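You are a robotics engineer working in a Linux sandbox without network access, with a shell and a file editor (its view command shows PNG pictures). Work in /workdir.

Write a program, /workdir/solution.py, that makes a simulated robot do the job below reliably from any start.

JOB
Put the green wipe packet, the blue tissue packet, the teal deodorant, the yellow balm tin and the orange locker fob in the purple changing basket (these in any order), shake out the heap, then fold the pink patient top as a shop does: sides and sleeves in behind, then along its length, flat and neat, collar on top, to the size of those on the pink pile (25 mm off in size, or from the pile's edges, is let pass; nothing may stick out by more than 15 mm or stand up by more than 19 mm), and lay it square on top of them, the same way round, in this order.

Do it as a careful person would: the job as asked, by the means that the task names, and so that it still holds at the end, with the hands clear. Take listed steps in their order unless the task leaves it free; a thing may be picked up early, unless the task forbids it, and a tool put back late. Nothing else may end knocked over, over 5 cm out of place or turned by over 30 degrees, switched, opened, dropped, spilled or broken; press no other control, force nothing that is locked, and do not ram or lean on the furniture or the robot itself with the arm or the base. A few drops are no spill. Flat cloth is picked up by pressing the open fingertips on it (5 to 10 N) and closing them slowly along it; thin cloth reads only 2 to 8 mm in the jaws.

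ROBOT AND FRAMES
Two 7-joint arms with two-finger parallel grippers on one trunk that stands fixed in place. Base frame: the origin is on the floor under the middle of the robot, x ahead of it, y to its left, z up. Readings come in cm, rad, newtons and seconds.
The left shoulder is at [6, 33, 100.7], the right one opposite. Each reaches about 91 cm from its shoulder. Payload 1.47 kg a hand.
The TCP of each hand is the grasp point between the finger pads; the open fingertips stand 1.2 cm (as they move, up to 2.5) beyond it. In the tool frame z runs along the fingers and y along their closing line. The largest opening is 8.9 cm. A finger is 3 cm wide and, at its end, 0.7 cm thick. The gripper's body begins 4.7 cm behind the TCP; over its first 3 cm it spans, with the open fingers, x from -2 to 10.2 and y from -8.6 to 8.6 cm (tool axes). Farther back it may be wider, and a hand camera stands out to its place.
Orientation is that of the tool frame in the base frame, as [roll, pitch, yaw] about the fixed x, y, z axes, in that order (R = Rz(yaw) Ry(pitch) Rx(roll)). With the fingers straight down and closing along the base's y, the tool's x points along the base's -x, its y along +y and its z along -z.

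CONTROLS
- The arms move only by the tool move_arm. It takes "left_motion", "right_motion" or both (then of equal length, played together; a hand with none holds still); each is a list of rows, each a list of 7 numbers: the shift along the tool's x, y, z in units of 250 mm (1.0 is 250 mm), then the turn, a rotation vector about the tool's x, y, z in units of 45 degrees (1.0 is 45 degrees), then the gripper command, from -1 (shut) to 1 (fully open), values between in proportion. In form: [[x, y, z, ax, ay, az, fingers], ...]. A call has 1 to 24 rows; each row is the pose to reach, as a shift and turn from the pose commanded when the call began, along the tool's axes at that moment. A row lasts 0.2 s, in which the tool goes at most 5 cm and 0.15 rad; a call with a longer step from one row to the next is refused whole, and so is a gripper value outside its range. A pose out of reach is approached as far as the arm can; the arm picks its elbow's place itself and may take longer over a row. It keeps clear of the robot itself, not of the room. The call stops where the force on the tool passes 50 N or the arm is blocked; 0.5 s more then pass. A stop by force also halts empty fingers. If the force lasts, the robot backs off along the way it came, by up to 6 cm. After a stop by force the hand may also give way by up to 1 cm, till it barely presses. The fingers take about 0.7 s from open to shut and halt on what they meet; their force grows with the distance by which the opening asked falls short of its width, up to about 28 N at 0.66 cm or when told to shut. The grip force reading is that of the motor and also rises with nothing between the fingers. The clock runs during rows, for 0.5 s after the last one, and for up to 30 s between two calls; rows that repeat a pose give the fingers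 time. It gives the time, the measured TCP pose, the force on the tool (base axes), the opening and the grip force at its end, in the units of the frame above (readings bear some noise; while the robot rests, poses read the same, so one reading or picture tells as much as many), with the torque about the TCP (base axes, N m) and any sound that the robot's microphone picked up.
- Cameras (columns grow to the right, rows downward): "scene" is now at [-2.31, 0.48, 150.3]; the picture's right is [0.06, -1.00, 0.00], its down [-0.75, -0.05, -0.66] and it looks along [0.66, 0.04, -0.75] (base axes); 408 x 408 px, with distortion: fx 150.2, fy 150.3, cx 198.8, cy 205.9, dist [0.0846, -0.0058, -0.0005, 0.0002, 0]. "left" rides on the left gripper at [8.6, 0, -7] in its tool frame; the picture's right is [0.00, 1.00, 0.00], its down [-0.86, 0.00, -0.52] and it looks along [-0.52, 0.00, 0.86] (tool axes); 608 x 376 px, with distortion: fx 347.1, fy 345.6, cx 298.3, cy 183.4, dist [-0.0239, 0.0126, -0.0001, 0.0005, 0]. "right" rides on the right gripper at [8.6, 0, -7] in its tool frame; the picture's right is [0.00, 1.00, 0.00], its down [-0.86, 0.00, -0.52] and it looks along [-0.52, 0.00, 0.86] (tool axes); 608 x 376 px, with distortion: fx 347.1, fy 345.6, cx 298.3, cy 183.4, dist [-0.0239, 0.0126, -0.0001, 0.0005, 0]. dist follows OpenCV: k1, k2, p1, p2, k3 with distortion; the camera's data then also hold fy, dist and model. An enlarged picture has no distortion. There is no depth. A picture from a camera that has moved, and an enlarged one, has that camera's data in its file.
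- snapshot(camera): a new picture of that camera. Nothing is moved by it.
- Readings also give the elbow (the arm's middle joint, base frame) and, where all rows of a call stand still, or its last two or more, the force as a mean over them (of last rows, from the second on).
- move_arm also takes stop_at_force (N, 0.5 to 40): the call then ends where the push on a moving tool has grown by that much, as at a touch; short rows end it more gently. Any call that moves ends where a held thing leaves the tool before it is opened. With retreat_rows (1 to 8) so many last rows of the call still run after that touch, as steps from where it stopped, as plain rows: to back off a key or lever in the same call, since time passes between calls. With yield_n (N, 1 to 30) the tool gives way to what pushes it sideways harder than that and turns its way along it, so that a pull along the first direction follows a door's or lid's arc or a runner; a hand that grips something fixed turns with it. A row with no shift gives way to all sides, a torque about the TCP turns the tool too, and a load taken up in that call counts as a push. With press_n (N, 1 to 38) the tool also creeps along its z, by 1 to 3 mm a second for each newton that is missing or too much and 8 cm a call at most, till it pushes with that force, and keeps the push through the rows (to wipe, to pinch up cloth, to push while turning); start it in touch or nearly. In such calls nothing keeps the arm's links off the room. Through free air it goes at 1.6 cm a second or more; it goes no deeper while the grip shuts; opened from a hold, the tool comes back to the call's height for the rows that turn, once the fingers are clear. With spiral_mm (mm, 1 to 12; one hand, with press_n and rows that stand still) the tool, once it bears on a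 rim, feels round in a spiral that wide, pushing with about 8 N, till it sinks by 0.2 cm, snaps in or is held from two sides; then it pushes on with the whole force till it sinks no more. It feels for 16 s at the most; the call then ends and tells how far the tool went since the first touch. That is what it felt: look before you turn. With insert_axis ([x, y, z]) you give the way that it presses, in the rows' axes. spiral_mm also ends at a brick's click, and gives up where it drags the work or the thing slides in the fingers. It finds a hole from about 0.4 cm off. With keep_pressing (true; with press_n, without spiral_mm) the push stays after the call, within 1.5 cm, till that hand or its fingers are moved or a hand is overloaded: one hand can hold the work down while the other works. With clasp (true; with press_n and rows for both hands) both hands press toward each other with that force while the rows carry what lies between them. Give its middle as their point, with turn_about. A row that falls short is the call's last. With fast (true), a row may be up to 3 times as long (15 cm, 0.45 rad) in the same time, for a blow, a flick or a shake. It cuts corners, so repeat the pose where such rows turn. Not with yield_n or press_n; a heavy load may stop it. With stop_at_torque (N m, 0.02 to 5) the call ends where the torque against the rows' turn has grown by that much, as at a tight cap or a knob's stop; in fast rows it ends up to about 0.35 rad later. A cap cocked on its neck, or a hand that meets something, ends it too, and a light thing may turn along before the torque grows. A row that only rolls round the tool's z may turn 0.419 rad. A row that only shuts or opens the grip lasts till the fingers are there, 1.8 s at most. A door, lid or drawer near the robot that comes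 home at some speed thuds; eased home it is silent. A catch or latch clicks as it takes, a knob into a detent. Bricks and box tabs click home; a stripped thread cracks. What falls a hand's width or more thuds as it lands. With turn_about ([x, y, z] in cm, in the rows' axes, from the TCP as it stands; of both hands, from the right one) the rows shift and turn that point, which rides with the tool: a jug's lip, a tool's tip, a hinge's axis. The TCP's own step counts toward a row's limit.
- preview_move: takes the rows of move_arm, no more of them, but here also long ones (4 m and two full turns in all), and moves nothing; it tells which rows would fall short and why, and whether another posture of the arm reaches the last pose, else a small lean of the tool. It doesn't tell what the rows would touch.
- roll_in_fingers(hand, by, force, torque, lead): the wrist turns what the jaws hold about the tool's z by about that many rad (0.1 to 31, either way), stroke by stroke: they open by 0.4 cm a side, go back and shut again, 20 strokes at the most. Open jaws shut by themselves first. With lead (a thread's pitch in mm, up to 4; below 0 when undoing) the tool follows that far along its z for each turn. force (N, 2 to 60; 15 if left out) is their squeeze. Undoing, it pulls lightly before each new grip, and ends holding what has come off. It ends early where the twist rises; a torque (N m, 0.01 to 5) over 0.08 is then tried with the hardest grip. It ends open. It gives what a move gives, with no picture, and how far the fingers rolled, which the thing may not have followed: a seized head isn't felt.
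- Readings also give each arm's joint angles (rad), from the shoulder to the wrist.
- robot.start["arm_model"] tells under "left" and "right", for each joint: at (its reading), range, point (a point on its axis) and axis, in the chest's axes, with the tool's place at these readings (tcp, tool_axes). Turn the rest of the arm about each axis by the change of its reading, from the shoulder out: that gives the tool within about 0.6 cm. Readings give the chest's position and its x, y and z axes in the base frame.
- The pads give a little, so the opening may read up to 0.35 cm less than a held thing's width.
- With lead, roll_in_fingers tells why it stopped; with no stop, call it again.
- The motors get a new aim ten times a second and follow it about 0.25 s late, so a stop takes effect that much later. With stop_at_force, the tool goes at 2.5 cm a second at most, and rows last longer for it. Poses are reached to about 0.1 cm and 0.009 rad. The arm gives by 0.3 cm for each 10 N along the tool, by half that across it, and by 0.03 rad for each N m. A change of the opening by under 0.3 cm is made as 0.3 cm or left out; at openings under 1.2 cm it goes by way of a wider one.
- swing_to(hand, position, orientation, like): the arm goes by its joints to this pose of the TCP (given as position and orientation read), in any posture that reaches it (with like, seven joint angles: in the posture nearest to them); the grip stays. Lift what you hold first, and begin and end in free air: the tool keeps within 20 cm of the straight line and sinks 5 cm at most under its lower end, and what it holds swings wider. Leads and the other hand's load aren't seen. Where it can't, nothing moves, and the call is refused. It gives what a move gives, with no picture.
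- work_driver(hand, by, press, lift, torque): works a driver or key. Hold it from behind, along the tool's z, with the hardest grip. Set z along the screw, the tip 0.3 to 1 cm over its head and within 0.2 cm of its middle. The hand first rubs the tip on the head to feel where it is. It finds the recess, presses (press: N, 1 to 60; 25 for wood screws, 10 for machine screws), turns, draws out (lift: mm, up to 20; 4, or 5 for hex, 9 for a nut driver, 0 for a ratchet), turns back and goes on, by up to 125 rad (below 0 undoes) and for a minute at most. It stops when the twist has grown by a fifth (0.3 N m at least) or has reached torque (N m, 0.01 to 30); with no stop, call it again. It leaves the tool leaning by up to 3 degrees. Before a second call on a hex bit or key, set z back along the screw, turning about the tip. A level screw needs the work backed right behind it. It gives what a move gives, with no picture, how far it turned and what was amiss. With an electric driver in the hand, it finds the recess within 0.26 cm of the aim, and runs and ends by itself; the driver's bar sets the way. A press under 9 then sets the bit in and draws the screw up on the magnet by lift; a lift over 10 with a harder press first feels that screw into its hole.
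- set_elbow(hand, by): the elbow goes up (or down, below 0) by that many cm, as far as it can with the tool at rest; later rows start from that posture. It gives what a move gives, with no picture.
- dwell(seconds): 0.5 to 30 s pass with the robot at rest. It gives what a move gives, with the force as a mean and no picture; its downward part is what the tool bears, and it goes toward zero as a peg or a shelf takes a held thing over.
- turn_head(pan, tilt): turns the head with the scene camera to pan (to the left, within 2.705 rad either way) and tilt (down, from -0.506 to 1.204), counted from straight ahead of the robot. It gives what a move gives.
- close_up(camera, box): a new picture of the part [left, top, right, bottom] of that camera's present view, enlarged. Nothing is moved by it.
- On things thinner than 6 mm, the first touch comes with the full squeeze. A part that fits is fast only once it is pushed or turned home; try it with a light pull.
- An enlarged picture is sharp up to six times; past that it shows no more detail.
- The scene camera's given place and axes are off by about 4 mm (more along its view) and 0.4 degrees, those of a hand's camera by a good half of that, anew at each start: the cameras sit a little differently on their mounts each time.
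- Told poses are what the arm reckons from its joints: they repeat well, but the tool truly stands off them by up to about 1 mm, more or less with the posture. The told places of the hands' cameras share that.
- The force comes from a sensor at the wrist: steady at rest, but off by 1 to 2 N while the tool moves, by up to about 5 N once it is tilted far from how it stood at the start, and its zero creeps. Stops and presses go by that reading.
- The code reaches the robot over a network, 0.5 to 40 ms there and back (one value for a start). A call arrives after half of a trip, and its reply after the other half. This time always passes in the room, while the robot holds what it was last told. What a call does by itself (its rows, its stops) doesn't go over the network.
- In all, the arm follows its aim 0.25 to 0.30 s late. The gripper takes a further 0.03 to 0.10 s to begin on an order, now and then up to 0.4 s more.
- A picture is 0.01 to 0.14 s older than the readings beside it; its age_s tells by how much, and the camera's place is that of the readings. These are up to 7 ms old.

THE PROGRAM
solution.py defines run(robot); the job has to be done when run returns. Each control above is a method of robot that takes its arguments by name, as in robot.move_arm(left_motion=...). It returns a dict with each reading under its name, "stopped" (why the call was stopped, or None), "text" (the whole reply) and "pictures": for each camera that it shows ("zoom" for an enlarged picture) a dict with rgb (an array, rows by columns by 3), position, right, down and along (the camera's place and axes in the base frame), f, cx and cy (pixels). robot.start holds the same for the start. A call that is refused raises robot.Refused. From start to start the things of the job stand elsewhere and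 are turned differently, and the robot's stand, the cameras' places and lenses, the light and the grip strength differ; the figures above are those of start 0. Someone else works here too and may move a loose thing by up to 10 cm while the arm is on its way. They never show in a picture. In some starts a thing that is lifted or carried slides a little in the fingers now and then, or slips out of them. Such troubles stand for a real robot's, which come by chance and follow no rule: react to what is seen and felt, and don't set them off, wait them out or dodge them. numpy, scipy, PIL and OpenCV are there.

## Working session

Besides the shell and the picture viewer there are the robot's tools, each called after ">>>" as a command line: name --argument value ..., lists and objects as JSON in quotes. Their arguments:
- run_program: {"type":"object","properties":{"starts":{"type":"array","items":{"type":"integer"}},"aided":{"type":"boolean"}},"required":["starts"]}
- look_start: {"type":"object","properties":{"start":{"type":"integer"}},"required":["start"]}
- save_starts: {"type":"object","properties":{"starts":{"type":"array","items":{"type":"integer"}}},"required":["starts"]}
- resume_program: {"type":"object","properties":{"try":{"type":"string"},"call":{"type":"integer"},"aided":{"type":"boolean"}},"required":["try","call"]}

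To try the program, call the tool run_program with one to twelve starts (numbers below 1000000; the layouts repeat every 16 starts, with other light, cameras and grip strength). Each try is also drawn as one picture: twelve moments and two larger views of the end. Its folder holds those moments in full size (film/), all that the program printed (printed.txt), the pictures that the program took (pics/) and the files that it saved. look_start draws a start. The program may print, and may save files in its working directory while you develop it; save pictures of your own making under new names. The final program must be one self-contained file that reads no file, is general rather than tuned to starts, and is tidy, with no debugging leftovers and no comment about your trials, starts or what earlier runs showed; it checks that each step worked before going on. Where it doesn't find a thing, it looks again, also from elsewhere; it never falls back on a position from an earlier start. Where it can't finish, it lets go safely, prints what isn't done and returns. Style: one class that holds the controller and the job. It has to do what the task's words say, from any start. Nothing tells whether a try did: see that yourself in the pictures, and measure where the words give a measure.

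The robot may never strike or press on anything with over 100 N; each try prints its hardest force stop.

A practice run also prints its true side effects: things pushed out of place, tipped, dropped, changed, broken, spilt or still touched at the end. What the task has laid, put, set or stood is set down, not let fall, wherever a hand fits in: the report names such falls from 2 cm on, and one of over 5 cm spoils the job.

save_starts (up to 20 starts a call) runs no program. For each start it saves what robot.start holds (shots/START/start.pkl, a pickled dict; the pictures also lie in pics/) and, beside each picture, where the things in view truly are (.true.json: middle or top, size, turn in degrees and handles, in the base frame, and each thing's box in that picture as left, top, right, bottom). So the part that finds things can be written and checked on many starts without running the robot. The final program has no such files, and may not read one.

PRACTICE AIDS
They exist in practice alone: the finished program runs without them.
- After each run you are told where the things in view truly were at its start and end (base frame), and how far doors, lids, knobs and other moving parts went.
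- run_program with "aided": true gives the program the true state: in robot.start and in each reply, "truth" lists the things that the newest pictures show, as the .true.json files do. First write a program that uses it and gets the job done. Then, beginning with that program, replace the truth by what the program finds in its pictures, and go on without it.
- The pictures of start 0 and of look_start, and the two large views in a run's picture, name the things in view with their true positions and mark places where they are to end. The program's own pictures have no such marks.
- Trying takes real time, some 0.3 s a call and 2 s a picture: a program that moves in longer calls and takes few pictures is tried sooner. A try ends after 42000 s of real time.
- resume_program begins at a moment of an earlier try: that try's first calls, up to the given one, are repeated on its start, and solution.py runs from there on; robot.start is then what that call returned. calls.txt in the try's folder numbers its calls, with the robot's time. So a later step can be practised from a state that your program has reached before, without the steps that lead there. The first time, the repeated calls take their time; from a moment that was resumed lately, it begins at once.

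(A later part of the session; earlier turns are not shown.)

View /workdir/runs/004_start0/film.png

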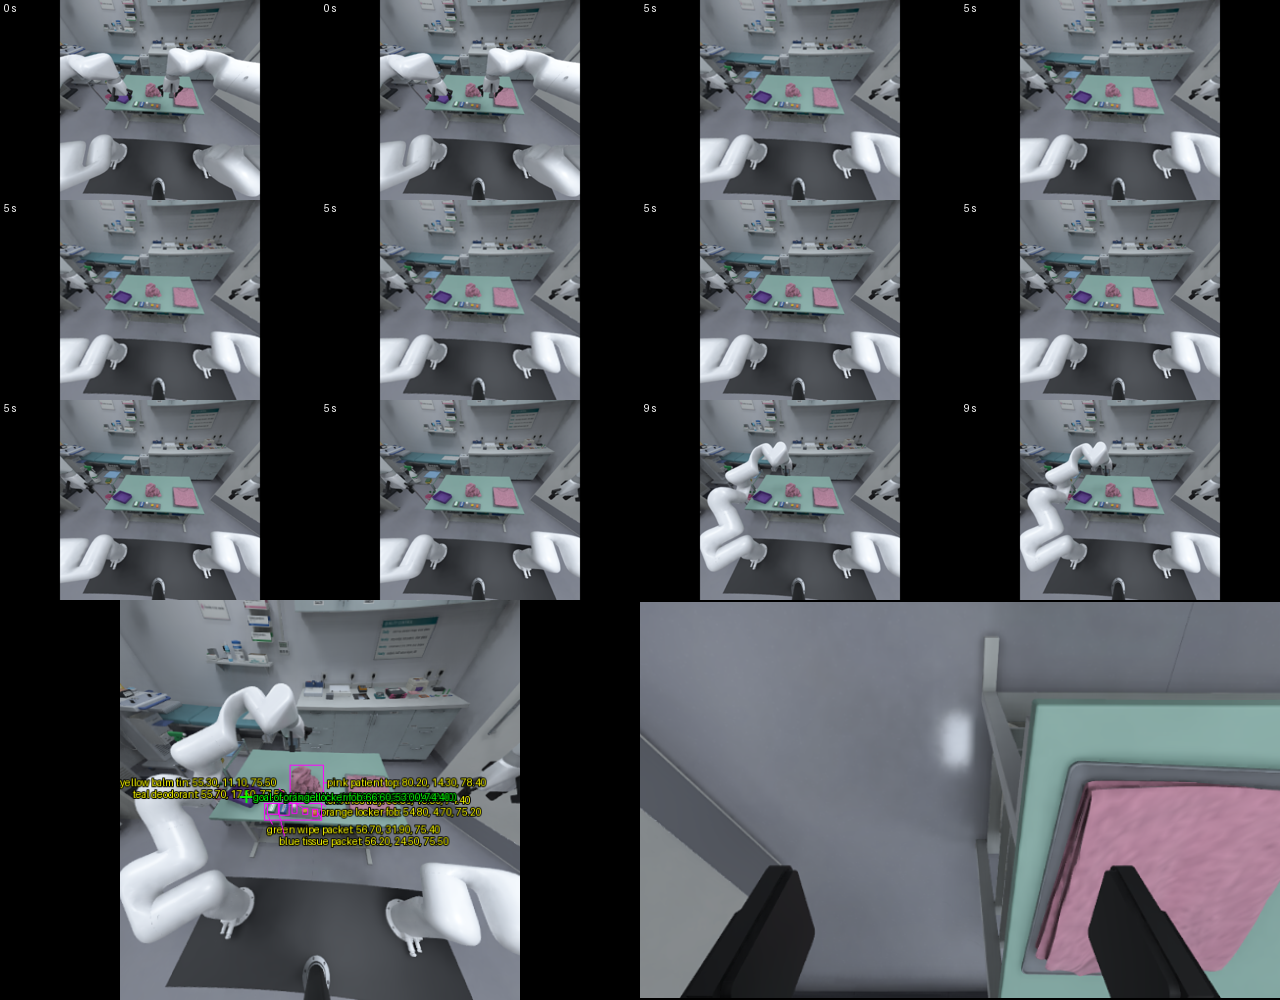

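```bash
cd /workdir; python3 -c "
import cv2, numpy as np
a=[cv2.imread(f'runs/004_start0/pics/00{i}_zoom.png') for i in (7,8,9)]
cv2.imwrite('pics/z.png', cv2.resize(np.hstack(a),None,fx=1.5,fy=1.5,interpolation=cv2.INTER_CUBIC))
"; ls runs/004_start0; cat runs/004_start0/printed.txt | head -40 | cut -c1-600
```

```text
calls.txt
film
film.png
pics
printed.txt
solution.py
survey.pkl
move 9 rows 1.9 s 2.5 None [] [55.0, 44.96, 120.0] [75.01, -25.09, 114.87]
time: 2.5
left_position: [55.0, 44.96, 120.0]
left_orientation: [-3.141, 0.501, -3.141]
left_contact_force: [-0.3, -0.2, -0.2]
left_ft_torque: [0.03, -0.04, -0.01]
left_opening: 8.88
left_grasp_force: 0.0
left_joint angles: [1.232, -0.719, -0.981, 1.772, -0.719, 1.295, -2.887]
left_elbow: [4.39, 50.61, 124.7]
right_position: [75.01, -25.09, 114.87]
right_orientation: [-3.14, 0.496, -3.14]
right_contact_force: [1.0, 0.0, -0.9]
right_ft_torque: [0.01, 0.08, -0.01]
right_opening: 8.88
right_grasp_force: 0.1
right_joint angles: [0.234, 0.428, -0.147, 1.147, 0.007, 1.079, -3.028]
right_elbow: [22.61, -29.81, 125.22]
left joints allow a turn about the tool's z of: [0.349, -6.283]
right joints allow a turn about the tool's z of: [6.283, 0.0]
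chest position: [0.02, 0.01, 100.69]
chest axes: [[1.0, 0.0, -0.0001], [0.0, 1.0, 0.0001], [0.0001, -0.0001, 1.0]]
head pan, tilt: [0.061, 0.848]
snap 0.6 ['stopped', 'text', 'taken', 'truth', 'pictures']
snap 0.4 ['stopped', 'text', 'taken', 'truth', 'pictures']
taken
[{'name': 'green wipe packet', 'centre': [56.7, 31.9, 75.4], 'size': [7.0, 4.2, 2.0], 'yaw': -4.0, 'tilt': 0, 'foot_top_z': [74.4, 76.4]}, {'name': 'cubicle basket', 'top': [66.6, 53.0, 74.4], 'size': [19.4, 14.4], 'yaw': -111.0}, {'name': 'blue tissue packet', 'centre': [56.2, 24.5, 75.5], 'size': [7.0, 4.5, 2.2], 'yaw': -4.0, 'tilt': 0, 'foot_top_z': [74.4, 76.6]}, {'name': 'teal deodorant', 'centre': [55.7, 17.5, 77.5], 'size': [3.0, 3.0, 6.2], 'yaw': -94.0, 'tilt': 0, 'foot_top_z': [74.4, 80.6]}, {'name': 'yellow balm tin', 'centre': [55.3, 11.1, 75.5], 'size': [3.6, 3.6, 2.2], 'yaw': -94.
move 10 rows 2.0 s 5.2 None [] [44.94, 65.05, 104.96] [45.01, -59.74, 104.95]
snap 0.5 ['stopped', 'text', 'taken', 'truth', 'pictures']
[{'name': 'green wipe packet', 'centre': [56.7, 31.9, 75.4], 'size': [7.0, 4.2, 2.0], 'yaw': -4.0, 'tilt': 0, 'foot_top_z': [74.4, 76.4]}, {'name': 'cubicle basket', 'top': [66.6, 53.0, 74.4], 'size': [19.4, 14.4], 'yaw': -111.0}, {'name': 'blue tissue packet', 'centre': [56.2, 24.5, 75.5], 'size': [7.0, 4.5, 2.2], 'yaw': -4.0, 'tilt': 0, 'foot_top_z': [74.4, 76.6]}, {'name': 'teal deodorant', 'centre': [55.7, 17.5, 77.5], 'size': [3.0, 3.0, 6.2], 'yaw': -94.0, 'tilt': 0, 'foot_top_z': [74.4, 80.6]}, {'name': 'yellow balm tin', 'centre': [55.3, 11.1, 75.5], 'size': [3.6, 3.6, 2.2], 'yaw': -94.
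2.46 times; it has an f, cx and cy of its own 0.2996838092803955
{'position': array([ -2.3 ,   0.48, 150.3 ]), 'right': array([ 0.0609, -0.9981,  0.    ]), 'down': array([-0.7489, -0.0457, -0.6611]), 'along': array([ 0.6598,  0.0403, -0.7503]), 'f': 370.1, 'cx': 189.8, 'cy': 241.9, 'age_s': 0.044, 'rgb': (408, 408, 3)}
{'position': array([ -2.31,   0.47, 150.3 ]), 'right': array([ 6.090e-02, -9.981e-01, -1.000e-04]), 'down': array([-0.7489, -0.0457, -0.6611]), 'along': array([ 0.6599,  0.0404, -0.7503]), 'f': 905.7, 'cx': 232.3, 'cy': 333.9, 'age_s': 0.051, 'rgb': (408, 408, 3)}
move 13 rows 2.1 s 8.5 None [] [72.16, 15.13, 114.88] [44.96, -59.87, 104.91]
snap 0.5 ['stopped', 'text', 'taken', 'truth', 'pictures']
{'position': array([ 60.99,  15.02, 114.73]), 'right': array([-0.0037,  1.    , -0.0023]), 'down': array([0.3252, 0.0034, 0.9456]), 'along': array([ 0.9456,  0.0027, -0.3253]), 'f': 649.5, 'cx': 300.8, 'cy': 251.9, 'age_s': 0.054, 'rgb': (378, 608, 3)}
```

View /workdir/pics/z.png

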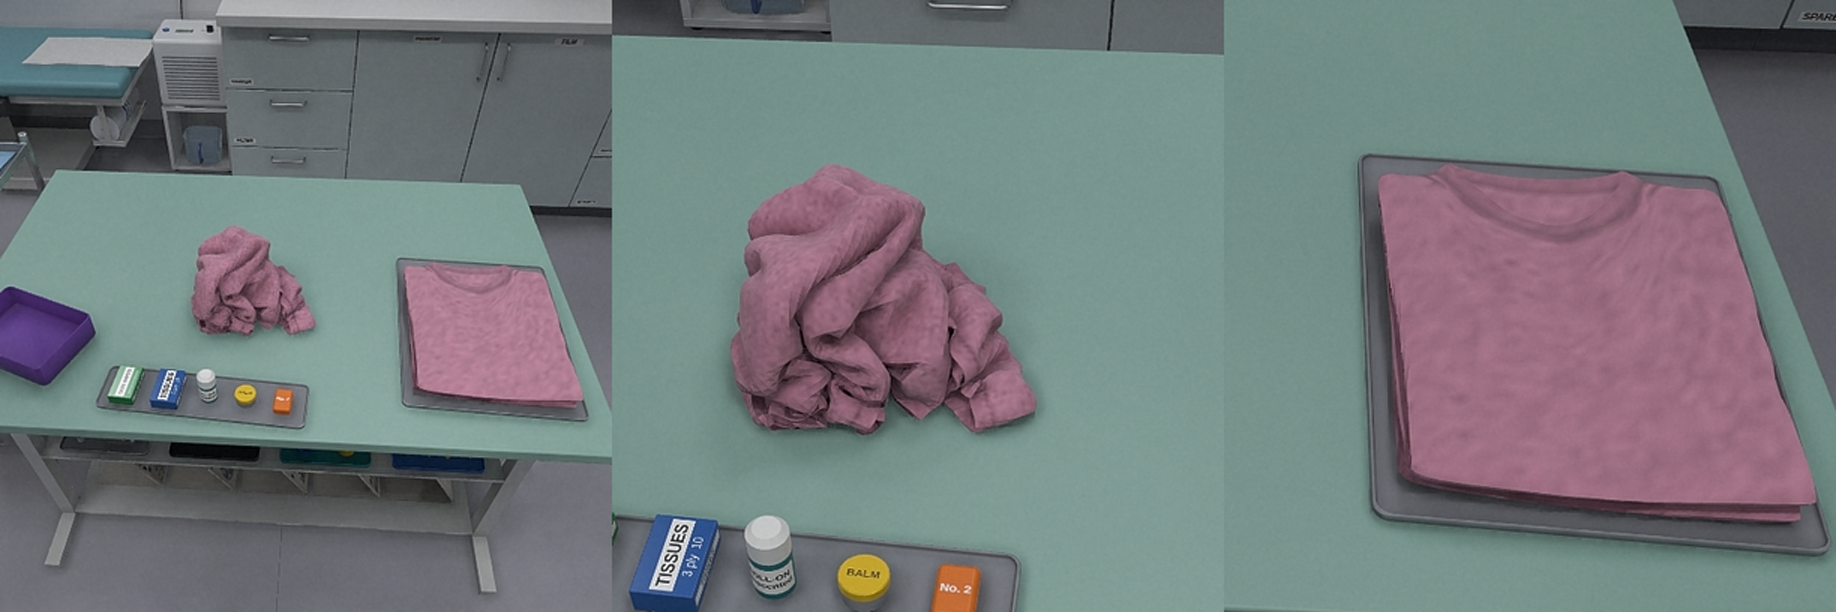

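```bash
cd /workdir; cat > dev/util.py <<'EOF'
import numpy as np, cv2, json, pickle, glob, os
from scipy.spatial.transform import Rotation as Rot
def loadpic(path):
    path = path[:-4] if path.endswith('.png') else path
    d = json.load(open(path+'.json')); d = {k:(np.array(v) if isinstance(v,list) else v) for k,v in d.items()}
    d['rgb'] = cv2.imread(path+'.png')[:,:,::-1].copy(); return d
def project(c, P):
    P = np.asarray(P,float); d = P-c['position']
    z = d@c['along']; x = d@c['right']/z; y = d@c['down']/z
    if c.get('dist') is not None:
        k1,k2,p1,p2,k3 = c['dist']; r2=x*x+y*y; s=1+k1*r2+k2*r2*r2+k3*r2**3
        x,y = x*s+2*p1*x*y+p2*(r2+2*x*x), y*s+p1*(r2+2*y*y)+2*p2*x*y
    return np.stack([c['f']*x+c['cx'], c.get('fy',c['f'])*y+c['cy']],-1)
def ray(c, uv):
    uv=np.asarray(uv,float); x=(uv[...,0]-c['cx'])/c['f']; y=(uv[...,1]-c['cy'])/c.get('fy',c['f'])
    if c.get('dist') is not None:
        k1,k2,p1,p2,k3 = c['dist']; x0,y0=x,y
        for _ in range(15):
            r2=x*x+y*y; s=1+k1*r2+k2*r2*r2+k3*r2**3
            x,y=(x0-2*p1*x*y-p2*(r2+2*x*x))/s,(y0-p1*(r2+2*y*y)-2*p2*x*y)/s
    return c['along']+x[...,None]*c['right']+y[...,None]*c['down']
def onplane(c, uv, z):
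    d=ray(c,uv); return c['position']+d*((z-c['position'][2])/d[...,2])[...,None]
def ortho(c, z=74.0, x=(35,130), y=(-65,85), s=6, grid=True):
    xs=x[1]-np.arange(int((x[1]-x[0])*s))/s; ys=y[1]-np.arange(int((y[1]-y[0])*s))/s
    X,Y=np.meshgrid(xs,ys,indexing='ij'); uv=project(c,np.stack([X,Y,X*0+z],-1)).astype(np.float32)
    im=cv2.remap(np.ascontiguousarray(c['rgb'][:,:,::-1]),uv[...,0],uv[...,1],cv2.INTER_LINEAR)
    if grid:
        for gx in range(int(np.ceil(x[0]/10))*10,int(x[1]),10):
            for gy in range(int(np.ceil(y[0]/10))*10,int(y[1]),10):
                cv2.drawMarker(im,(int((y[1]-gy)*s),int((x[1]-gx)*s)),(0,255,255),cv2.MARKER_CROSS,5)
            cv2.putText(im,str(gx),(0,int((x[1]-gx)*s)+4),0,0.4,(0,255,255))
        for gy in range(int(np.ceil(y[0]/10))*10,int(y[1]),10): cv2.putText(im,str(gy),(int((y[1]-gy)*s)-8,12),0,0.4,(0,255,255))
    return im
EOF
python3 -c "
import sys; sys.path.insert(0,'dev')
from util import *
a=ortho(loadpic('runs/004_start0/pics/006_scene'),s=8); b=ortho(loadpic('runs/004_start0/pics/007_zoom'),s=8)
m=b.sum(2)==0; b[m]=a[m]
cv2.imwrite('pics/o.png',b)
s=pickle.load(open('shots/0/start.pkl','rb'))
m=s['arm_model']['right']
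P=np.array(m['point']);A=np.array(m['axis'])
print(np.linalg.norm(np.diff(np.vstack([P,m['tcp']]),axis=0),axis=1))
"
```

```text
[ 0.         29.29499104  5.24867602 35.11762236  0.         12.32295419
 14.98000334]
```

View /workdir/pics/o.png

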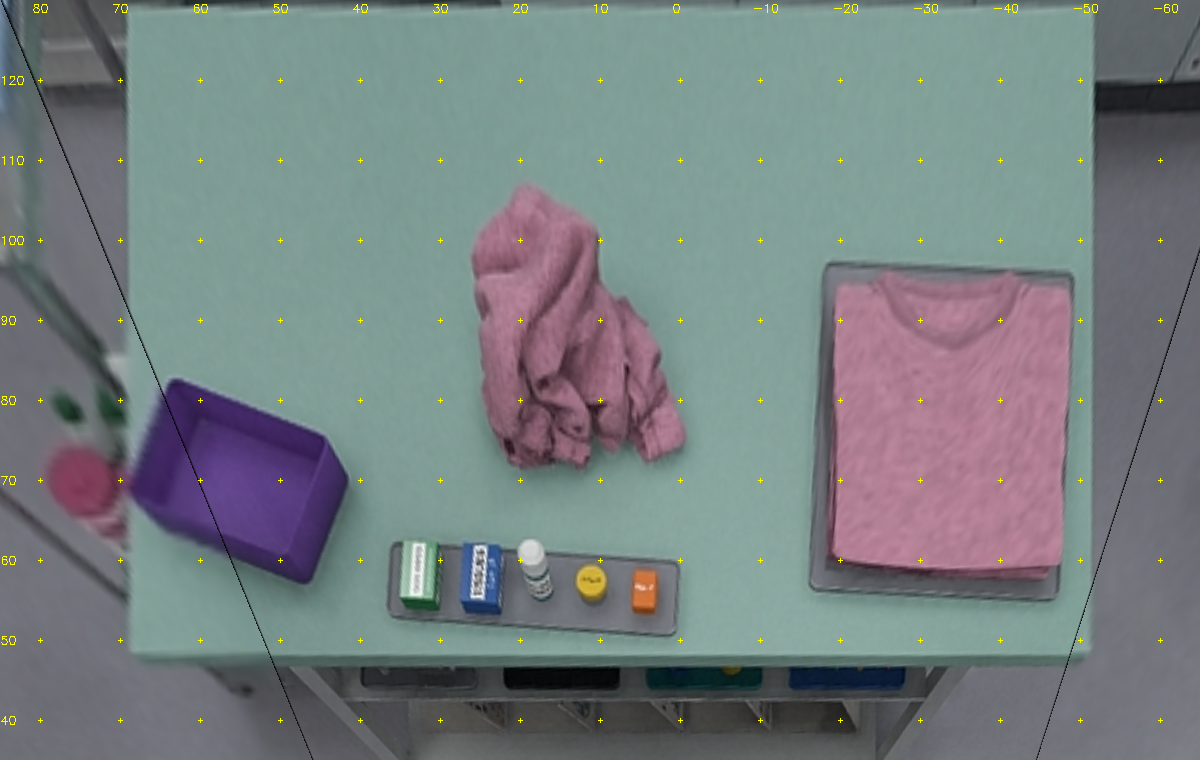

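```bash
cd /workdir; cat > dev/kin.py <<'EOF'
import numpy as np, pickle
from scipy.spatial.transform import Rotation as Rot
S=pickle.load(open('/workdir/shots/0/start.pkl','rb'))
class Arm:
    def __init__(s,h):
        m=S['arm_model'][h]; s.at=np.array(m['at']); s.rng=np.array(m['range']); s.P=np.array(m['point'])+[0,0,100.7]; s.A=np.array(m['axis']); s.A/=np.linalg.norm(s.A,axis=1)[:,None]
        s.t=np.array(m['tcp'])+[0,0,100.7]; s.R=np.array(m['tool_axes']).T
    def fk(s,q):
        R=np.eye(3); t=np.zeros(3); P=[];A=[]
        for i in range(7):
            P.append(R@s.P[i]+t); A.append(R@s.A[i])
            Ri=Rot.from_rotvec(s.A[i]*(q[i]-s.at[i])).as_matrix()
            t=t+R@(s.P[i]-Ri@s.P[i]); R=R@Ri
        return R@s.t+t, R@s.R, np.array(P), np.array(A)
    def ik(s,p,R,q,it=150):
        q=np.array(q,float)
        for _ in range(it):
            t,Rt,P,A=s.fk(q); e=np.r_[p-t, 25*Rot.from_matrix(R@Rt.T).as_rotvec()]
            if np.linalg.norm(e)<0.02: break
            J=np.vstack([np.cross(A,t-P).T,25*A.T]); d=J.T@np.linalg.solve(J@J.T+2*np.eye(6),e)
            q=np.clip(q+d*min(1,0.3/np.abs(d).max()),s.rng[:,0],s.rng[:,1])
        return q,np.linalg.norm(e)
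def tool(az,lean,spin=0):
    # leaning outward along azimuth az, camera on the upper side
    R0=np.diag([1.0,-1.0,-1.0])
    return (Rot.from_euler('z',az)*Rot.from_euler('y',-lean)).as_matrix()@R0@Rot.from_euler('z',spin).as_matrix()
if __name__=='__main__':
    a=Arm('right')
    for z in (75,80,100,120,140,160):
        out=[]
        for lean in (0,15,30,45,60,75,90,110,130):
            q=np.array([0,0.2,0,1.2,0,1.0,0]); best=None
            for r in np.arange(40,95,0.5):
                q2,e=a.ik(np.array([6+r,-33,z]),tool(0,np.radians(lean)),q)
                if e<0.1: best=r; q=q2
            out.append(best)
        print(z,out)
EOF
python3 dev/kin.py
```

```text
75 [np.float64(72.5), np.float64(78.5), np.float64(83.0), np.float64(86.0), np.float64(87.0), np.float64(85.0), np.float64(80.5), np.float64(70.0), None]
80 [np.float64(72.5), np.float64(78.5), np.float64(83.5), np.float64(87.0), np.float64(88.0), np.float64(87.0), np.float64(83.5), np.float64(74.5), None]
100 [np.float64(68.0), np.float64(75.0), np.float64(81.5), np.float64(86.5), np.float64(89.5), np.float64(90.5), np.float64(89.0), np.float64(84.0), np.float64(75.0)]
120 [np.float64(55.0), np.float64(64.0), np.float64(72.0), np.float64(79.5), np.float64(85.0), np.float64(88.0), np.float64(88.5), np.float64(88.0), np.float64(79.0)]
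140 [None, None, np.float64(50.0), np.float64(62.5), np.float64(72.0), np.float64(78.0), np.float64(81.0), np.float64(81.0), np.float64(80.0)]
160 [None, None, None, None, None, np.float64(54.5), np.float64(64.0), np.float64(68.5), np.float64(67.0)]
```

```bash
cd /workdir; cat > dev/lib0.py <<'EOF'
import time, pickle
import numpy as np, cv2
from scipy.spatial.transform import Rotation as Rot
np.set_printoptions(precision=2, suppress=True, linewidth=200)
SH = {'left': np.array([6, 33, 100.7]), 'right': np.array([6, -33, 100.7])}
D = np.radians
def tool(az, lean, spin=0):
    return (Rot.from_euler('z', D(az))*Rot.from_euler('y', -D(lean))).as_matrix()@np.diag([1.0, -1, -1])@Rot.from_euler('z', D(spin)).as_matrix()
def azim(h, p): return np.degrees(np.arctan2(p[1]-SH[h][1], p[0]-SH[h][0]))
class C:
    def __init__(s, robot, g=None):
        s.robot = robot; s.r = robot.start; s.g = g or {'left': 1.0, 'right': 1.0}
        if 'left_position' not in s.r: s.r = robot.dwell(seconds=0.5)
        s.cmd = {h: s.pose(h) for h in SH}; s.n = 0
    def pose(s, h):
        return np.array(s.r[h+'_position'], float), Rot.from_euler('xyz', s.r[h+'_orientation']).as_matrix()
    def rows(s, paths, **kw):
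        n = max(len(v) for v in paths.values())
        paths = {h: list(v)+[v[-1]]*(n-len(v)) for h, v in paths.items()}
        for i in range(0, n, 24):
            a = {}
            for h, v in paths.items():
                p0, R0 = s.cmd[h]
                a[h+'_motion'] = [[*(R0.T@(np.array(p)-p0)/25), *(Rot.from_matrix(R0.T@R).as_rotvec()/(np.pi/4)), float(g)] for p, R, g in v[i:i+24]]
            t0 = time.time(); s.r = s.robot.move_arm(**a, **kw)
            msg = ''
            for h, v in paths.items():
                p, R, g = v[i:i+24][-1]; s.g[h] = g; pm, Rm = s.pose(h)
                e = np.linalg.norm(pm-p); er = Rot.from_matrix(R.T@Rm).magnitude()
                s.cmd[h] = (np.array(p, float), R) if (e < 0.35 and er < 0.02 and not s.r['stopped']) else (pm, Rm)
                msg += f" {h[0]} {pm} e {e:.2f} {er:.3f} F {s.r[h+'_contact_force']} o {s.r[h+'_opening']}"
            print(f"t {s.r['time']} real {time.time()-t0:.1f}", msg, s.r['stopped'] or '', s.extra())
            if s.r['stopped']: break
        return s.r
    def extra(s):
        return [l for l in s.r['text'].split('\n') if not l.startswith(('time', 'left_', 'right_', 'chest', 'head', 'left joints', 'right joints'))] or ''
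    def line(s, a, b, n, g):
        w = Rot.from_matrix(a[1].T@b[1]).as_rotvec()
        return [(a[0]+(np.array(b[0])-a[0])*k/n, a[1]@Rot.from_rotvec(w*k/n).as_matrix(), g) for k in range(1, n+1)]
    def go(s, step=4.7, rot=0.14, hold=0, kw={}, **t):
        t = {h: (np.array(v[0], float), s.cmd[h][1] if v[1] is None else v[1], v[2] if len(v) > 2 else s.g[h]) for h, v in t.items()}
        n = max(max(np.linalg.norm(p-s.cmd[h][0])/step, Rot.from_matrix(s.cmd[h][1].T@R).magnitude()/rot) for h, (p, R, g) in t.items())
        n = max(1, int(np.ceil(n)))
        return s.rows({h: s.line(s.cmd[h], v, n, v[2])+[v]*hold for h, v in t.items()}, **kw)
    def grip(s, n=1, kw={}, **t):
        return s.rows({h: [(*s.cmd[h], s.g[h]+(g-s.g[h])*k/n) for k in range(1, n+1)] for h, g in t.items()}, **kw)
    def swing(s, h, p, R, like=None):
        kw = {} if like is None else {'like': list(like)}
        s.r = s.robot.swing_to(hand=h, position=[float(v) for v in p], orientation=[float(v) for v in Rot.from_matrix(R).as_euler('xyz')], **kw)
        s.cmd[h] = s.pose(h); print('swing', s.r['time'], s.r[h+'_position'], s.r[h+'_joint angles'], s.r['stopped'], s.extra())
    def truth(s, r):
        for t in r.get('truth') or []:
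            if t['name'] == 'pink patient top':
                print('   TRUTH', {k: v for k, v in t.items() if k != 'name'}); return t
    def snap(s, cam='scene'):
        r = s.robot.snapshot(camera=cam); s.t = s.truth(r); return r['pictures'][cam]
    def zoom(s, box, cam='scene'):
        r = s.robot.close_up(camera=cam, box=[int(v) for v in box]); s.t = s.truth(r); return r['pictures']['zoom']
EOF
cat > dev/mk.sh <<'EOF'
#!/bin/sh
cat /workdir/dev/lib0.py "$1" > /workdir/solution.py
EOF
chmod +x dev/mk.sh
cat > dev/e1.py <<'EOF'
def run(robot):
    c = C(robot)
    c.swing('left', [50, 50, 105], tool(20, 20), [-0.3, 0, 0, 1.3, 0, 1.0, 0])
    c.swing('right', [50, -20, 105], tool(20, 20), [0.3, 0, 0, 1.3, 0, 1.0, 0])
    p = np.array([73.5, 2.5, 75.6]); R = tool(azim('right', p), 20)
    c.go(right=(p+[0, 0, 18], R))
    c.snap('right')
    c.go(right=(p+[0, 0, 2], R))
    c.go(right=(p+[0, 0, -2], R), step=1, kw=dict(stop_at_force=5))
    c.snap('right')
    c.grip(right=-1, n=8)
    c.grip(right=-1, n=2)
    c.go(right=([72, 5, 100], tool(30, 50)))
    c.zoom([130, 100, 270, 240])
    c.go(right=([68, 8, 150], tool(32, 100)))
    c.zoom([100, 50, 300, 250])
    c.snap('scene')
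    t0 = time.time(); robot.dwell(seconds=2); print('dwell', time.time()-t0)
    c.zoom([100, 50, 300, 250])
EOF
dev/mk.sh dev/e1.py
```

```text
(no output)
```

>>> run_program --starts '[0]' --aided true

```text
start 0: the program ran to its end; ended at 25 s after 16 calls; force stops 0; side effects: patient top is still touched; picture: runs/005_start0/film.png
truly, at the start (base frame, cm): green wipe packet middle [56.7, 31.9, 75.4], turned -4.0 degrees; cubicle basket top [66.6, 53.0, 74.4], turned -111.0 degrees; blue tissue packet middle [56.2, 24.5, 75.5], turned -4.0 degrees; teal deodorant middle [55.7, 17.5, 77.5], turned -94.0 degrees; yellow balm tin middle [55.3, 11.1, 75.5], turned -94.0 degrees; orange locker fob middle [54.8, 4.7, 75.2], turned -94.0 degrees; pink patient top middle [80.2, 14.3, 78.4], its own corners (two of the hem, then the upper outer ends) [[70.8, 13.4, 74.4], [81.2, 16.1, 74.2], [72.1, 1.7, 75.2], [73.3, 20.2, 74.1]], the middle of its top edge [91.1, 11.1, 74.5], 12% lying open; toiletries tray middle [55.8, 18.5, 74.4], turned -94.0 degrees
truly, at the end (base frame, cm): green wipe packet middle [56.7, 31.9, 75.4], turned -4.0 degrees; cubicle basket top [66.6, 53.0, 74.4], turned -111.0 degrees; blue tissue packet middle [56.2, 24.5, 75.5], turned -4.0 degrees; teal deodorant middle [55.7, 17.5, 77.5], turned -94.0 degrees; yellow balm tin middle [55.3, 11.1, 75.5], turned -94.0 degrees; orange locker fob middle [54.8, 4.7, 75.2], turned -94.0 degrees; pink patient top middle [71.7, 10.2, 115.7], its own corners (two of the hem, then the upper outer ends) [[70.6, 17.5, 80.5], [71.5, 5.2, 102.2], [68.0, 8.2, 148.6], [71.1, 4.2, 89.5]], the middle of its top edge [65.0, 14.8, 123.5], 7% lying open; purple changing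 basket middle [66.6, 53.0, 76.5], turned -111.0 degrees; toiletries tray middle [55.8, 18.5, 74.4], turned -94.0 degrees
 [73.6, -0.3, 74.7], [91.1, 7.1, 75.0]], 'top_z': 88.4, 'own_corners': [[70.8, 13.4, 74.4], [81.2, 16.1, 74.2], [72.1, 1.7, 75.2], [73.3, 20.2, 74.1]], 'lies_open': 0.12, 'neck': [91.1, 11.1, 74.5]}
t 10.8 real 4.6  r [73.43  2.37 77.43] e 0.23 0.002 F [0.4, 0.1, -1.0] o 8.88  
t 12.5 real 10.1  r [73.54  2.41 75.66] e 2.06 0.003 F [-0.1, 0.0, 0.3] o 8.88 stopped in row 3 (right hand): the force on the tool changed by as much as was asked; the commanded pose now lies on the row's line, as far along as the tool got ["stopped in row 3 (right hand): the force on the tool changed by as much as was asked; the commanded pose now lies on the row's line, as far along as the tool got"]
   TRUTH {'centre': [80.2, 14.2, 78.4], 'corners': [[86.5, 21.8, 80.1], [71.1, 21.3, 74.3], [73.6, -0.3, 74.7], [91.1, 7.1, 75.0]], 'top_z': 88.4, 'own_corners': [[70.8, 13.4, 74.4], [81.2, 16.1, 74.2], [72.1, 1.7, 75.2], [73.3, 20.2, 74.1]], 'lies_open': 0.12, 'neck': [91.1, 11.1, 74.5]}
t 17.2 real 55.0  r [73.69  2.82 76.84] e 1.26 0.012 F [-2.1, 1.7, 11.4] o 0.52  
t 18.1 real 14.3  r [73.69  2.82 76.84] e 0.00 0.001 F [-2.1, 1.8, 11.4] o 0.52  
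t 19.9 real 22.0  r [72.03  4.84 98.78] e 1.23 0.011 F [0.4, 0.3, -0.5] o 0.48  
   TRUTH {'centre': [78.5, 14.8, 81.5], 'corners': [[84.7, 23.0, 82.7], [71.6, 24.3, 79.3], [70.9, 3.9, 98.0], [86.8, 5.9, 74.2]], 'top_z': 100.8, 'own_corners': [[70.4, 13.7, 74.2], [80.7, 15.4, 74.2], [70.9, 4.4, 97.9], [73.3, 20.2, 74.1]], 'lies_open': 0.11, 'neck': [86.1, 5.5, 74.5]}
t 22.7 real 32.1  r [ 68.08   8.11 149.96] e 0.14 0.006 F [0.1, 0.1, -1.1] o 0.48  
   TRUTH {'centre': [70.4, 11.1, 115.7], 'corners': [[70.5, 21.5, 82.1], [62.8, 18.4, 117.5], [68.2, 3.7, 94.8], [80.0, 5.7, 97.6]], 'top_z': 153.5, 'own_corners': [[72.0, 20.3, 80.8], [67.6, 8.0, 101.9], [68.0, 8.2, 148.5], [65.9, 7.8, 89.5]], 'lies_open': 0.07, 'neck': [65.4, 18.1, 124.2]}
   TRUTH {'centre': [70.4, 11.2, 115.6], 'corners': [[70.8, 21.4, 82.0], [63.2, 18.5, 117.4], [68.2, 3.9, 94.8], [80.0, 5.9, 97.6]], 'top_z': 153.5, 'own_corners': [[72.2, 20.1, 80.7], [67.5, 7.9, 101.9], [68.0, 8.2, 148.5], [65.8, 8.0, 89.5]], 'lies_open': 0.07, 'neck': [65.6, 18.2, 124.2]}
dwell 27.237364530563354
   TRUTH {'centre': [71.7, 10.1, 115.7], 'corners': [[65.2, 18.0, 130.8], [61.9, 13.2, 116.7], [74.0, 2.1, 88.2], [83.1, 10.9, 98.3]], 'top_z': 153.6, 'own_corners': [[70.7, 17.4, 80.5], [71.5, 5.1, 102.2], [68.0, 8.2, 148.6], [71.1, 4.1, 89.5]], 'lies_open': 0.07, 'neck': [65.0, 14.8, 123.5]}
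```

```bash
cd /workdir; head -8 runs/005_start0/printed.txt | cut -c1-300; ls runs/005_start0/pics; cat > dev/mont.py <<'EOF'
import sys, cv2, numpy as np, glob, os
# usage: mont.py out cols height files...
out, cols, H = sys.argv[1], int(sys.argv[2]), int(sys.argv[3])
ims=[]
for f in sys.argv[4:]:
    im=cv2.imread(f); im=cv2.resize(im,(int(im.shape[1]*H/im.shape[0]),H),interpolation=cv2.INTER_CUBIC if im.shape[0]<H else cv2.INTER_AREA)
    cv2.putText(im,os.path.basename(f)[:-4],(3,14),0,0.45,(0,255,255),1); ims.append(im)
rows=[np.hstack(ims[i:i+cols]) for i in range(0,len(ims),cols)]
W=max(r.shape[1] for r in rows)
cv2.imwrite(out,np.vstack([np.pad(r,((0,0),(0,W-r.shape[1]),(0,0))) for r in rows]))
EOF
python3 dev/mont.py pics/m.png 3 480 $(ls runs/005_start0/pics/*.png | grep -v 000_)
```

```text
swing 3.6 [49.96, 50.02, 104.99] [-0.394, -0.288, 0.019, 2.217, 0.017, 0.862, -0.037] None 
swing 6.9 [49.99, -19.97, 105.04] [0.157, -0.332, 0.106, 2.25, 0.087, 0.874, -0.126] None 
t 9.2 real 1.6  r [73.43  2.5  93.52] e 0.11 0.002 F [0.3, -0.1, -0.7] o 8.88  
   TRUTH {'centre': [80.2, 14.3, 78.4], 'corners': [[86.5, 21.8, 80.1], [71.1, 21.3, 74.3], [73.6, -0.3, 74.7], [91.1, 7.1, 75.0]], 'top_z': 88.4, 'own_corners': [[70.8, 13.4, 74.4], [81.2, 16.1, 74.2], [72.1, 1.7, 75.2], [73.3, 20.2, 74.1]], 'lies_open': 0.12, 'neck': [91.1, 11.1, 74.5]}
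t 10.8 real 4.6  r [73.43  2.37 77.43] e 0.23 0.002 F [0.4, 0.1, -1.0] o 8.88  
t 12.5 real 10.1  r [73.54  2.41 75.66] e 2.06 0.003 F [-0.1, 0.0, 0.3] o 8.88 stopped in row 3 (right hand): the force on the tool changed by as much as was asked; the commanded pose now lies on the row's line, as far along as the tool got ["stopped in row 3 (right hand): the force on the tool chan
   TRUTH {'centre': [80.2, 14.2, 78.4], 'corners': [[86.5, 21.8, 80.1], [71.1, 21.3, 74.3], [73.6, -0.3, 74.7], [91.1, 7.1, 75.0]], 'top_z': 88.4, 'own_corners': [[70.8, 13.4, 74.4], [81.2, 16.1, 74.2], [72.1, 1.7, 75.2], [73.3, 20.2, 74.1]], 'lies_open': 0.12, 'neck': [91.1, 11.1, 74.5]}
t 17.2 real 55.0  r [73.69  2.82 76.84] e 1.26 0.012 F [-2.1, 1.7, 11.4] o 0.52  
000_left.json
000_left.png
000_right.json
000_right.png
000_scene.json
000_scene.png
005_right.json
005_right.png
009_right.json
009_right.png
014_zoom.json
014_zoom.png
016_zoom.json
016_zoom.png
017_scene.json
017_scene.png
019_zoom.json
019_zoom.png
```

View /workdir/pics/m.png

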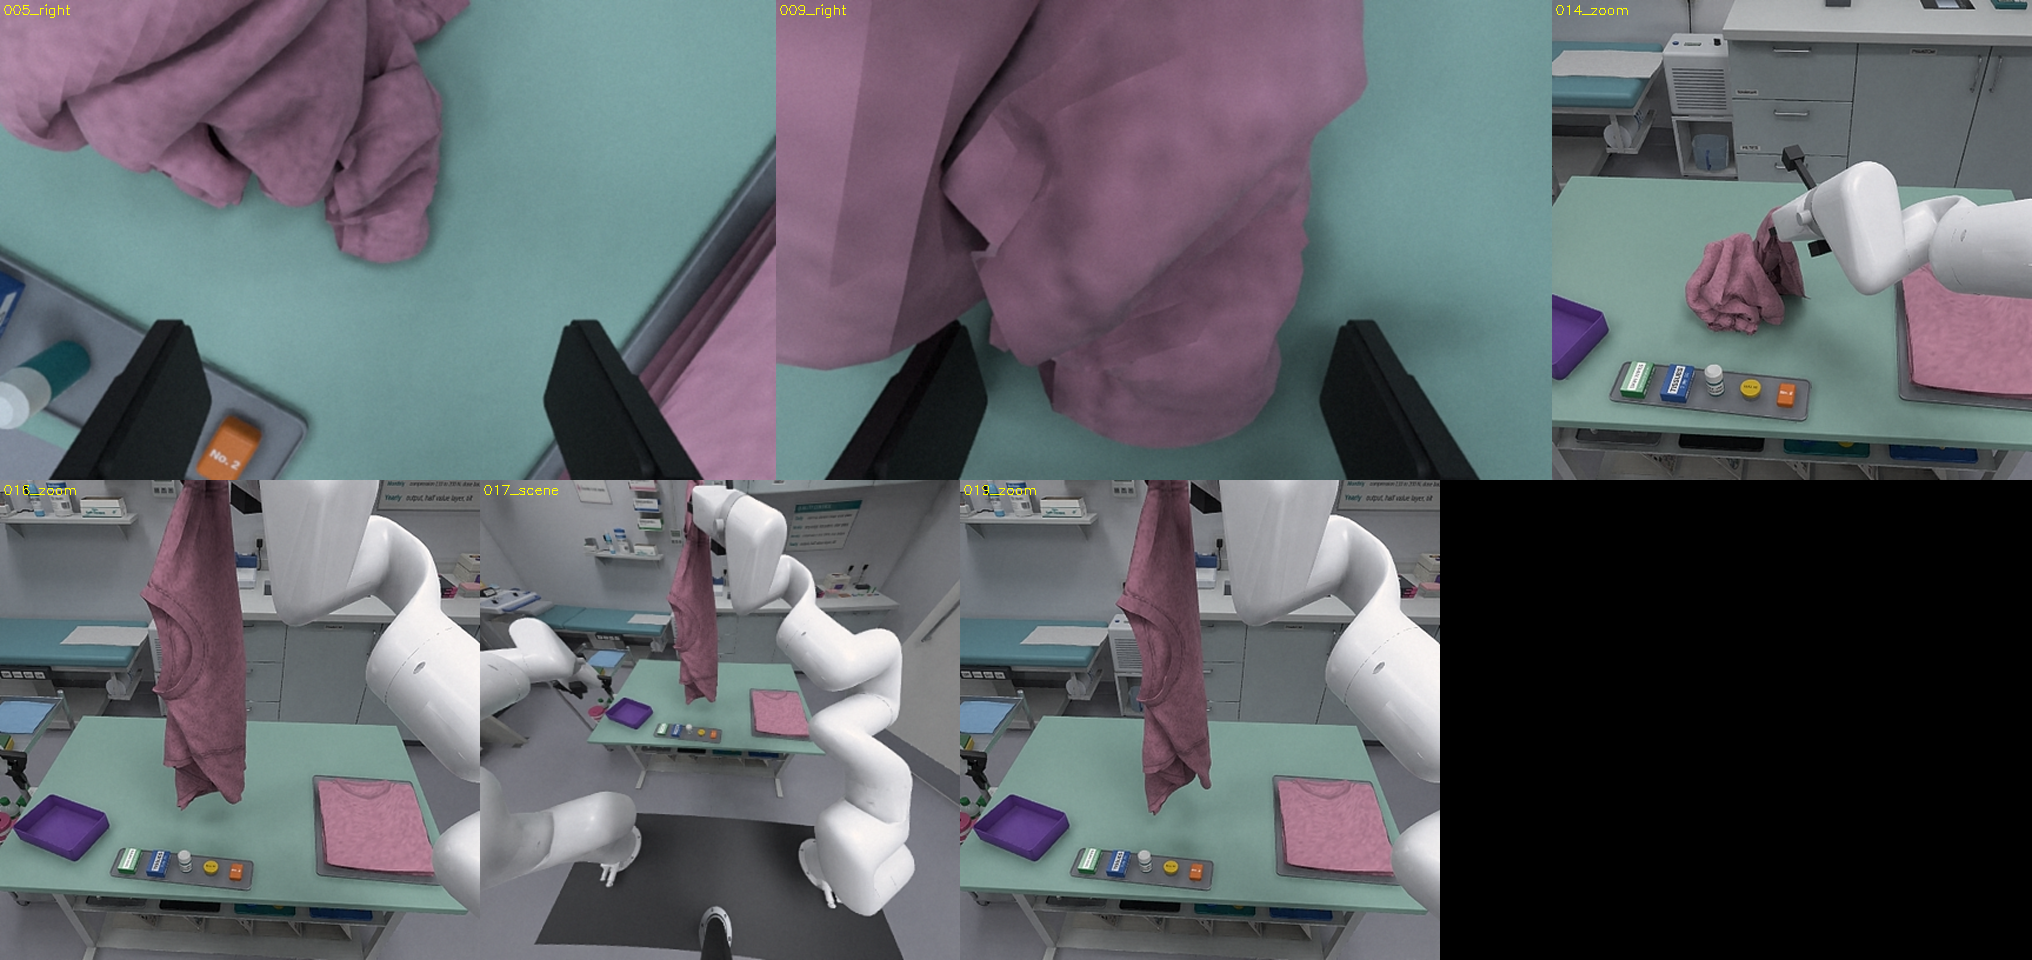

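```bash
cd /workdir; cat runs/005_start0/calls.txt; cat > dev/e2.py <<'EOF'
def air_grab(c, h, idx, lean=75, dz=2.5):
    c.snap('scene')
    p = np.array(c.t['own_corners'][idx])+[0, 0, dz]
    R = tool(azim(h, p), lean)
    c.go(**{h: (p-R[:, 2]*14, R, 1)})
    c.snap(h); c.snap('scene')
    p = np.array(c.t['own_corners'][idx])+[0, 0, dz]
    c.go(**{h: (p+R[:, 2]*0.5, R, 1)})
    c.snap(h)
    c.grip(**{h: -1})
    c.snap(h)

def run(robot):
    c = C(robot, {'left': 1, 'right': -1})
    c.go(right=([64, 5, 160], tool(33, 110)), left=([55, 35, 98], tool(-20, 70)))
    air_grab(c, 'left', 0, 70)
    c.go(left=([72, 25, 125], tool(-8, 90)), right=([70, -15, 135], tool(15, 90)))
    c.zoom([100, 50, 300, 250])
    c.grip(right=1)
    c.go(left=([68, 18, 160], tool(-14, 110)), right=([50, -25, 115], tool(25, 80)), hold=5)
    c.zoom([100, 50, 300, 250])
    c.snap('right')
EOF
dev/mk.sh dev/e2.py
```

```text
1 3.6 s swing_to
2 6.9 s swing_to
3 9.2 s move_arm
4 9.2 s snapshot
5 10.8 s move_arm
6 12.5 s move_arm
7 12.5 s snapshot
8 17.2 s move_arm
9 18.1 s move_arm
10 19.9 s move_arm
11 19.9 s close_up
12 22.7 s move_arm
13 22.7 s close_up
14 22.8 s snapshot
15 25.3 s dwell
16 25.3 s close_up
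```

>>> resume_program --try "runs/005_start0" --call 16 --aided true

```text
start 0: the program ran to its end; ended at 41 s after 15 calls; force stops 0; side effects: patient top is still touched; picture: runs/006_start0/film.png
truly, at the start (base frame, cm): green wipe packet middle [56.7, 31.9, 75.4], turned -4.0 degrees; cubicle basket top [66.6, 53.0, 74.4], turned -111.0 degrees; blue tissue packet middle [56.2, 24.5, 75.5], turned -4.0 degrees; teal deodorant middle [55.7, 17.5, 77.5], turned -94.0 degrees; yellow balm tin middle [55.3, 11.1, 75.5], turned -94.0 degrees; orange locker fob middle [54.8, 4.7, 75.2], turned -94.0 degrees; pink patient top middle [80.2, 14.3, 78.4], its own corners (two of the hem, then the upper outer ends) [[70.8, 13.4, 74.4], [81.2, 16.1, 74.2], [72.1, 1.7, 75.2], [73.3, 20.2, 74.1]], the middle of its top edge [91.1, 11.1, 74.5], 12% lying open; toiletries tray middle [55.8, 18.5, 74.4], turned -94.0 degrees
truly, at the end (base frame, cm): green wipe packet middle [56.7, 31.9, 75.4], turned -4.0 degrees; cubicle basket top [66.6, 53.0, 74.4], turned -111.0 degrees; blue tissue packet middle [56.2, 24.5, 75.5], turned -4.0 degrees; teal deodorant middle [55.7, 17.5, 77.5], turned -94.0 degrees; yellow balm tin middle [55.3, 11.1, 75.5], turned -94.0 degrees; orange locker fob middle [54.8, 4.7, 75.2], turned -94.0 degrees; pink patient top middle [68.4, 17.2, 116.9], its own corners (two of the hem, then the upper outer ends) [[69.8, 18.7, 151.8], [72.2, 27.3, 119.6], [69.0, 15.6, 83.2], [76.3, 17.8, 107.6]], the middle of its top edge [69.4, 19.1, 92.4], 6% lying open
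, 12.5, 131.9]}
   TRUTH {'centre': [68.2, 7.5, 124.2], 'corners': [[61.7, 15.6, 139.3], [58.6, 10.9, 125.1], [70.4, -0.6, 96.7], [79.4, 8.3, 106.7]], 'top_z': 161.8, 'own_corners': [[67.4, 14.7, 89.0], [67.8, 2.4, 110.7], [64.7, 5.8, 156.6], [67.6, 1.5, 98.0]], 'lies_open': 0.07, 'neck': [61.7, 12.5, 131.9]}
t 32.4 real 16.7  l [67.81 14.44 91.32] e 0.13 0.005 F [-0.4, -0.3, -0.1] o 8.88  
   TRUTH {'centre': [68.2, 7.5, 124.2], 'corners': [[61.7, 15.5, 139.3], [58.6, 10.8, 125.1], [70.5, -0.6, 96.7], [79.4, 8.3, 106.7]], 'top_z': 161.8, 'own_corners': [[67.5, 14.7, 89.0], [67.9, 2.4, 110.7], [64.7, 5.8, 156.6], [67.6, 1.5, 98.0]], 'lies_open': 0.07, 'neck': [61.7, 12.4, 131.9]}
t 33.8 real 18.2  l [67.82 14.49 91.31] e 0.08 0.004 F [-0.2, 0.1, 0.0] o 0.28  
   TRUTH {'centre': [68.3, 7.7, 124.2], 'corners': [[61.6, 15.5, 139.3], [58.5, 10.6, 125.1], [70.5, -0.4, 96.7], [79.7, 8.3, 106.8]], 'top_z': 161.8, 'own_corners': [[67.4, 14.5, 88.5], [68.3, 2.8, 110.7], [64.7, 5.8, 156.6], [67.6, 1.5, 98.0]], 'lies_open': 0.08, 'neck': [61.5, 12.3, 131.9]}
t 36.4 real 30.4  l [ 71.86  24.93 125.1 ] e 0.19 0.005 F [-0.3, -0.1, -1.1] o 0.28 r [ 69.96 -14.84 135.05] e 0.17 0.004 F [0.1, 1.2, 0.0] o 0.48  
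   TRUTH {'centre': [73.3, 2.7, 110.6], 'corners': [[74.6, 24.5, 127.7], [68.6, 25.7, 125.6], [65.5, -12.5, 113.8], [76.4, -14.2, 129.8]], 'top_z': 138.4, 'own_corners': [[72.5, 24.7, 122.3], [71.6, 8.3, 91.7], [69.7, -14.9, 133.6], [75.1, 9.7, 79.7]], 'lies_open': 0.14, 'neck': [68.0, -12.3, 107.1]}
t 37.8 real 14.4  r [ 70.05 -15.01 135.06] e 0.08 0.002 F [0.4, 0.4, -0.1] o 8.88  
t 40.8 real 25.4  l [ 68.38  19.17 154.35] e 5.78 0.052 F [0.4, -0.1, -1.5] o 0.28 r [ 52.62 -23.82 117.51] e 3.82 0.036 F [-0.1, 0.4, 0.0] o 8.88  ['left hand out of reach, approached as far as the arm can: row 7 (row 7: joint 1 at its end (1 is at the shoulder); short by 1.3 cm and 0.017 rad)']
   TRUTH {'centre': [68.3, 17.2, 117.0], 'corners': [[72.3, 27.3, 119.6], [58.4, 17.4, 113.0], [67.3, 10.2, 105.0], [78.8, 13.5, 107.4]], 'top_z': 157.8, 'own_corners': [[69.7, 18.7, 151.8], [72.3, 27.3, 119.6], [68.8, 15.5, 83.2], [76.2, 17.9, 107.6]], 'lies_open': 0.06, 'neck': [69.1, 19.0, 92.4]}
   TRUTH {'centre': [68.4, 17.2, 117.0], 'corners': [[72.2, 27.3, 119.6], [58.5, 17.4, 113.0], [67.4, 10.2, 105.0], [78.8, 13.4, 107.4]], 'top_z': 157.8, 'own_corners': [[69.7, 18.7, 151.8], [72.2, 27.3, 119.6], [68.9, 15.5, 83.2], [76.3, 17.9, 107.6]], 'lies_open': 0.06, 'neck': [69.3, 19.1, 92.4]}
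```

```bash
cd /workdir; cat runs/006_start0/calls.txt; grep -v TRUTH runs/006_start0/printed.txt | cut -c1-400; python3 dev/mont.py pics/m.png 4 380 $(ls runs/006_start0/pics/*.png | tail -8)
```

```text
1 3.6 s swing_to
2 6.9 s swing_to
3 9.2 s move_arm
4 9.2 s snapshot
5 10.8 s move_arm
6 12.5 s move_arm
7 12.5 s snapshot
8 17.2 s move_arm
9 18.1 s move_arm
10 19.9 s move_arm
11 19.9 s close_up
12 22.7 s move_arm
13 22.7 s close_up
14 22.8 s snapshot
15 25.3 s dwell
16 25.3 s close_up
17 28.1 s move_arm
18 28.2 s snapshot
19 30.8 s move_arm
20 30.8 s snapshot
21 30.8 s snapshot
22 32.4 s move_arm
23 32.4 s snapshot
24 33.8 s move_arm
25 33.8 s snapshot
26 36.4 s move_arm
27 36.4 s close_up
28 37.8 s move_arm
29 40.8 s move_arm
30 40.8 s close_up
31 40.8 s snapshot
t 28.1 real 28.5  r [ 64.66   5.54 158.  ] e 2.17 0.035 F [-0.1, 0.3, -0.9] o 0.48 l [54.37 36.92 98.94] e 2.23 0.143 F [0.0, 0.1, 0.0] o 8.88  ['right hand out of reach, approached as far as the arm can: row 7 (row 7: the arm is stretched; short by 0.8 cm and 0.017 rad)']
t 30.8 real 26.3  l [54.79 18.49 96.22] e 0.08 0.005 F [0.0, 0.1, -0.1] o 8.88  
t 32.4 real 16.7  l [67.81 14.44 91.32] e 0.13 0.005 F [-0.4, -0.3, -0.1] o 8.88  
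t 33.8 real 18.2  l [67.82 14.49 91.31] e 0.08 0.004 F [-0.2, 0.1, 0.0] o 0.28  
t 36.4 real 30.4  l [ 71.86  24.93 125.1 ] e 0.19 0.005 F [-0.3, -0.1, -1.1] o 0.28 r [ 69.96 -14.84 135.05] e 0.17 0.004 F [0.1, 1.2, 0.0] o 0.48  
t 37.8 real 14.4  r [ 70.05 -15.01 135.06] e 0.08 0.002 F [0.4, 0.4, -0.1] o 8.88  
t 40.8 real 25.4  l [ 68.38  19.17 154.35] e 5.78 0.052 F [0.4, -0.1, -1.5] o 0.28 r [ 52.62 -23.82 117.51] e 3.82 0.036 F [-0.1, 0.4, 0.0] o 8.88  ['left hand out of reach, approached as far as the arm can: row 7 (row 7: joint 1 at its end (1 is at the shoulder); short by 1.3 cm and 0.017 rad)']
```

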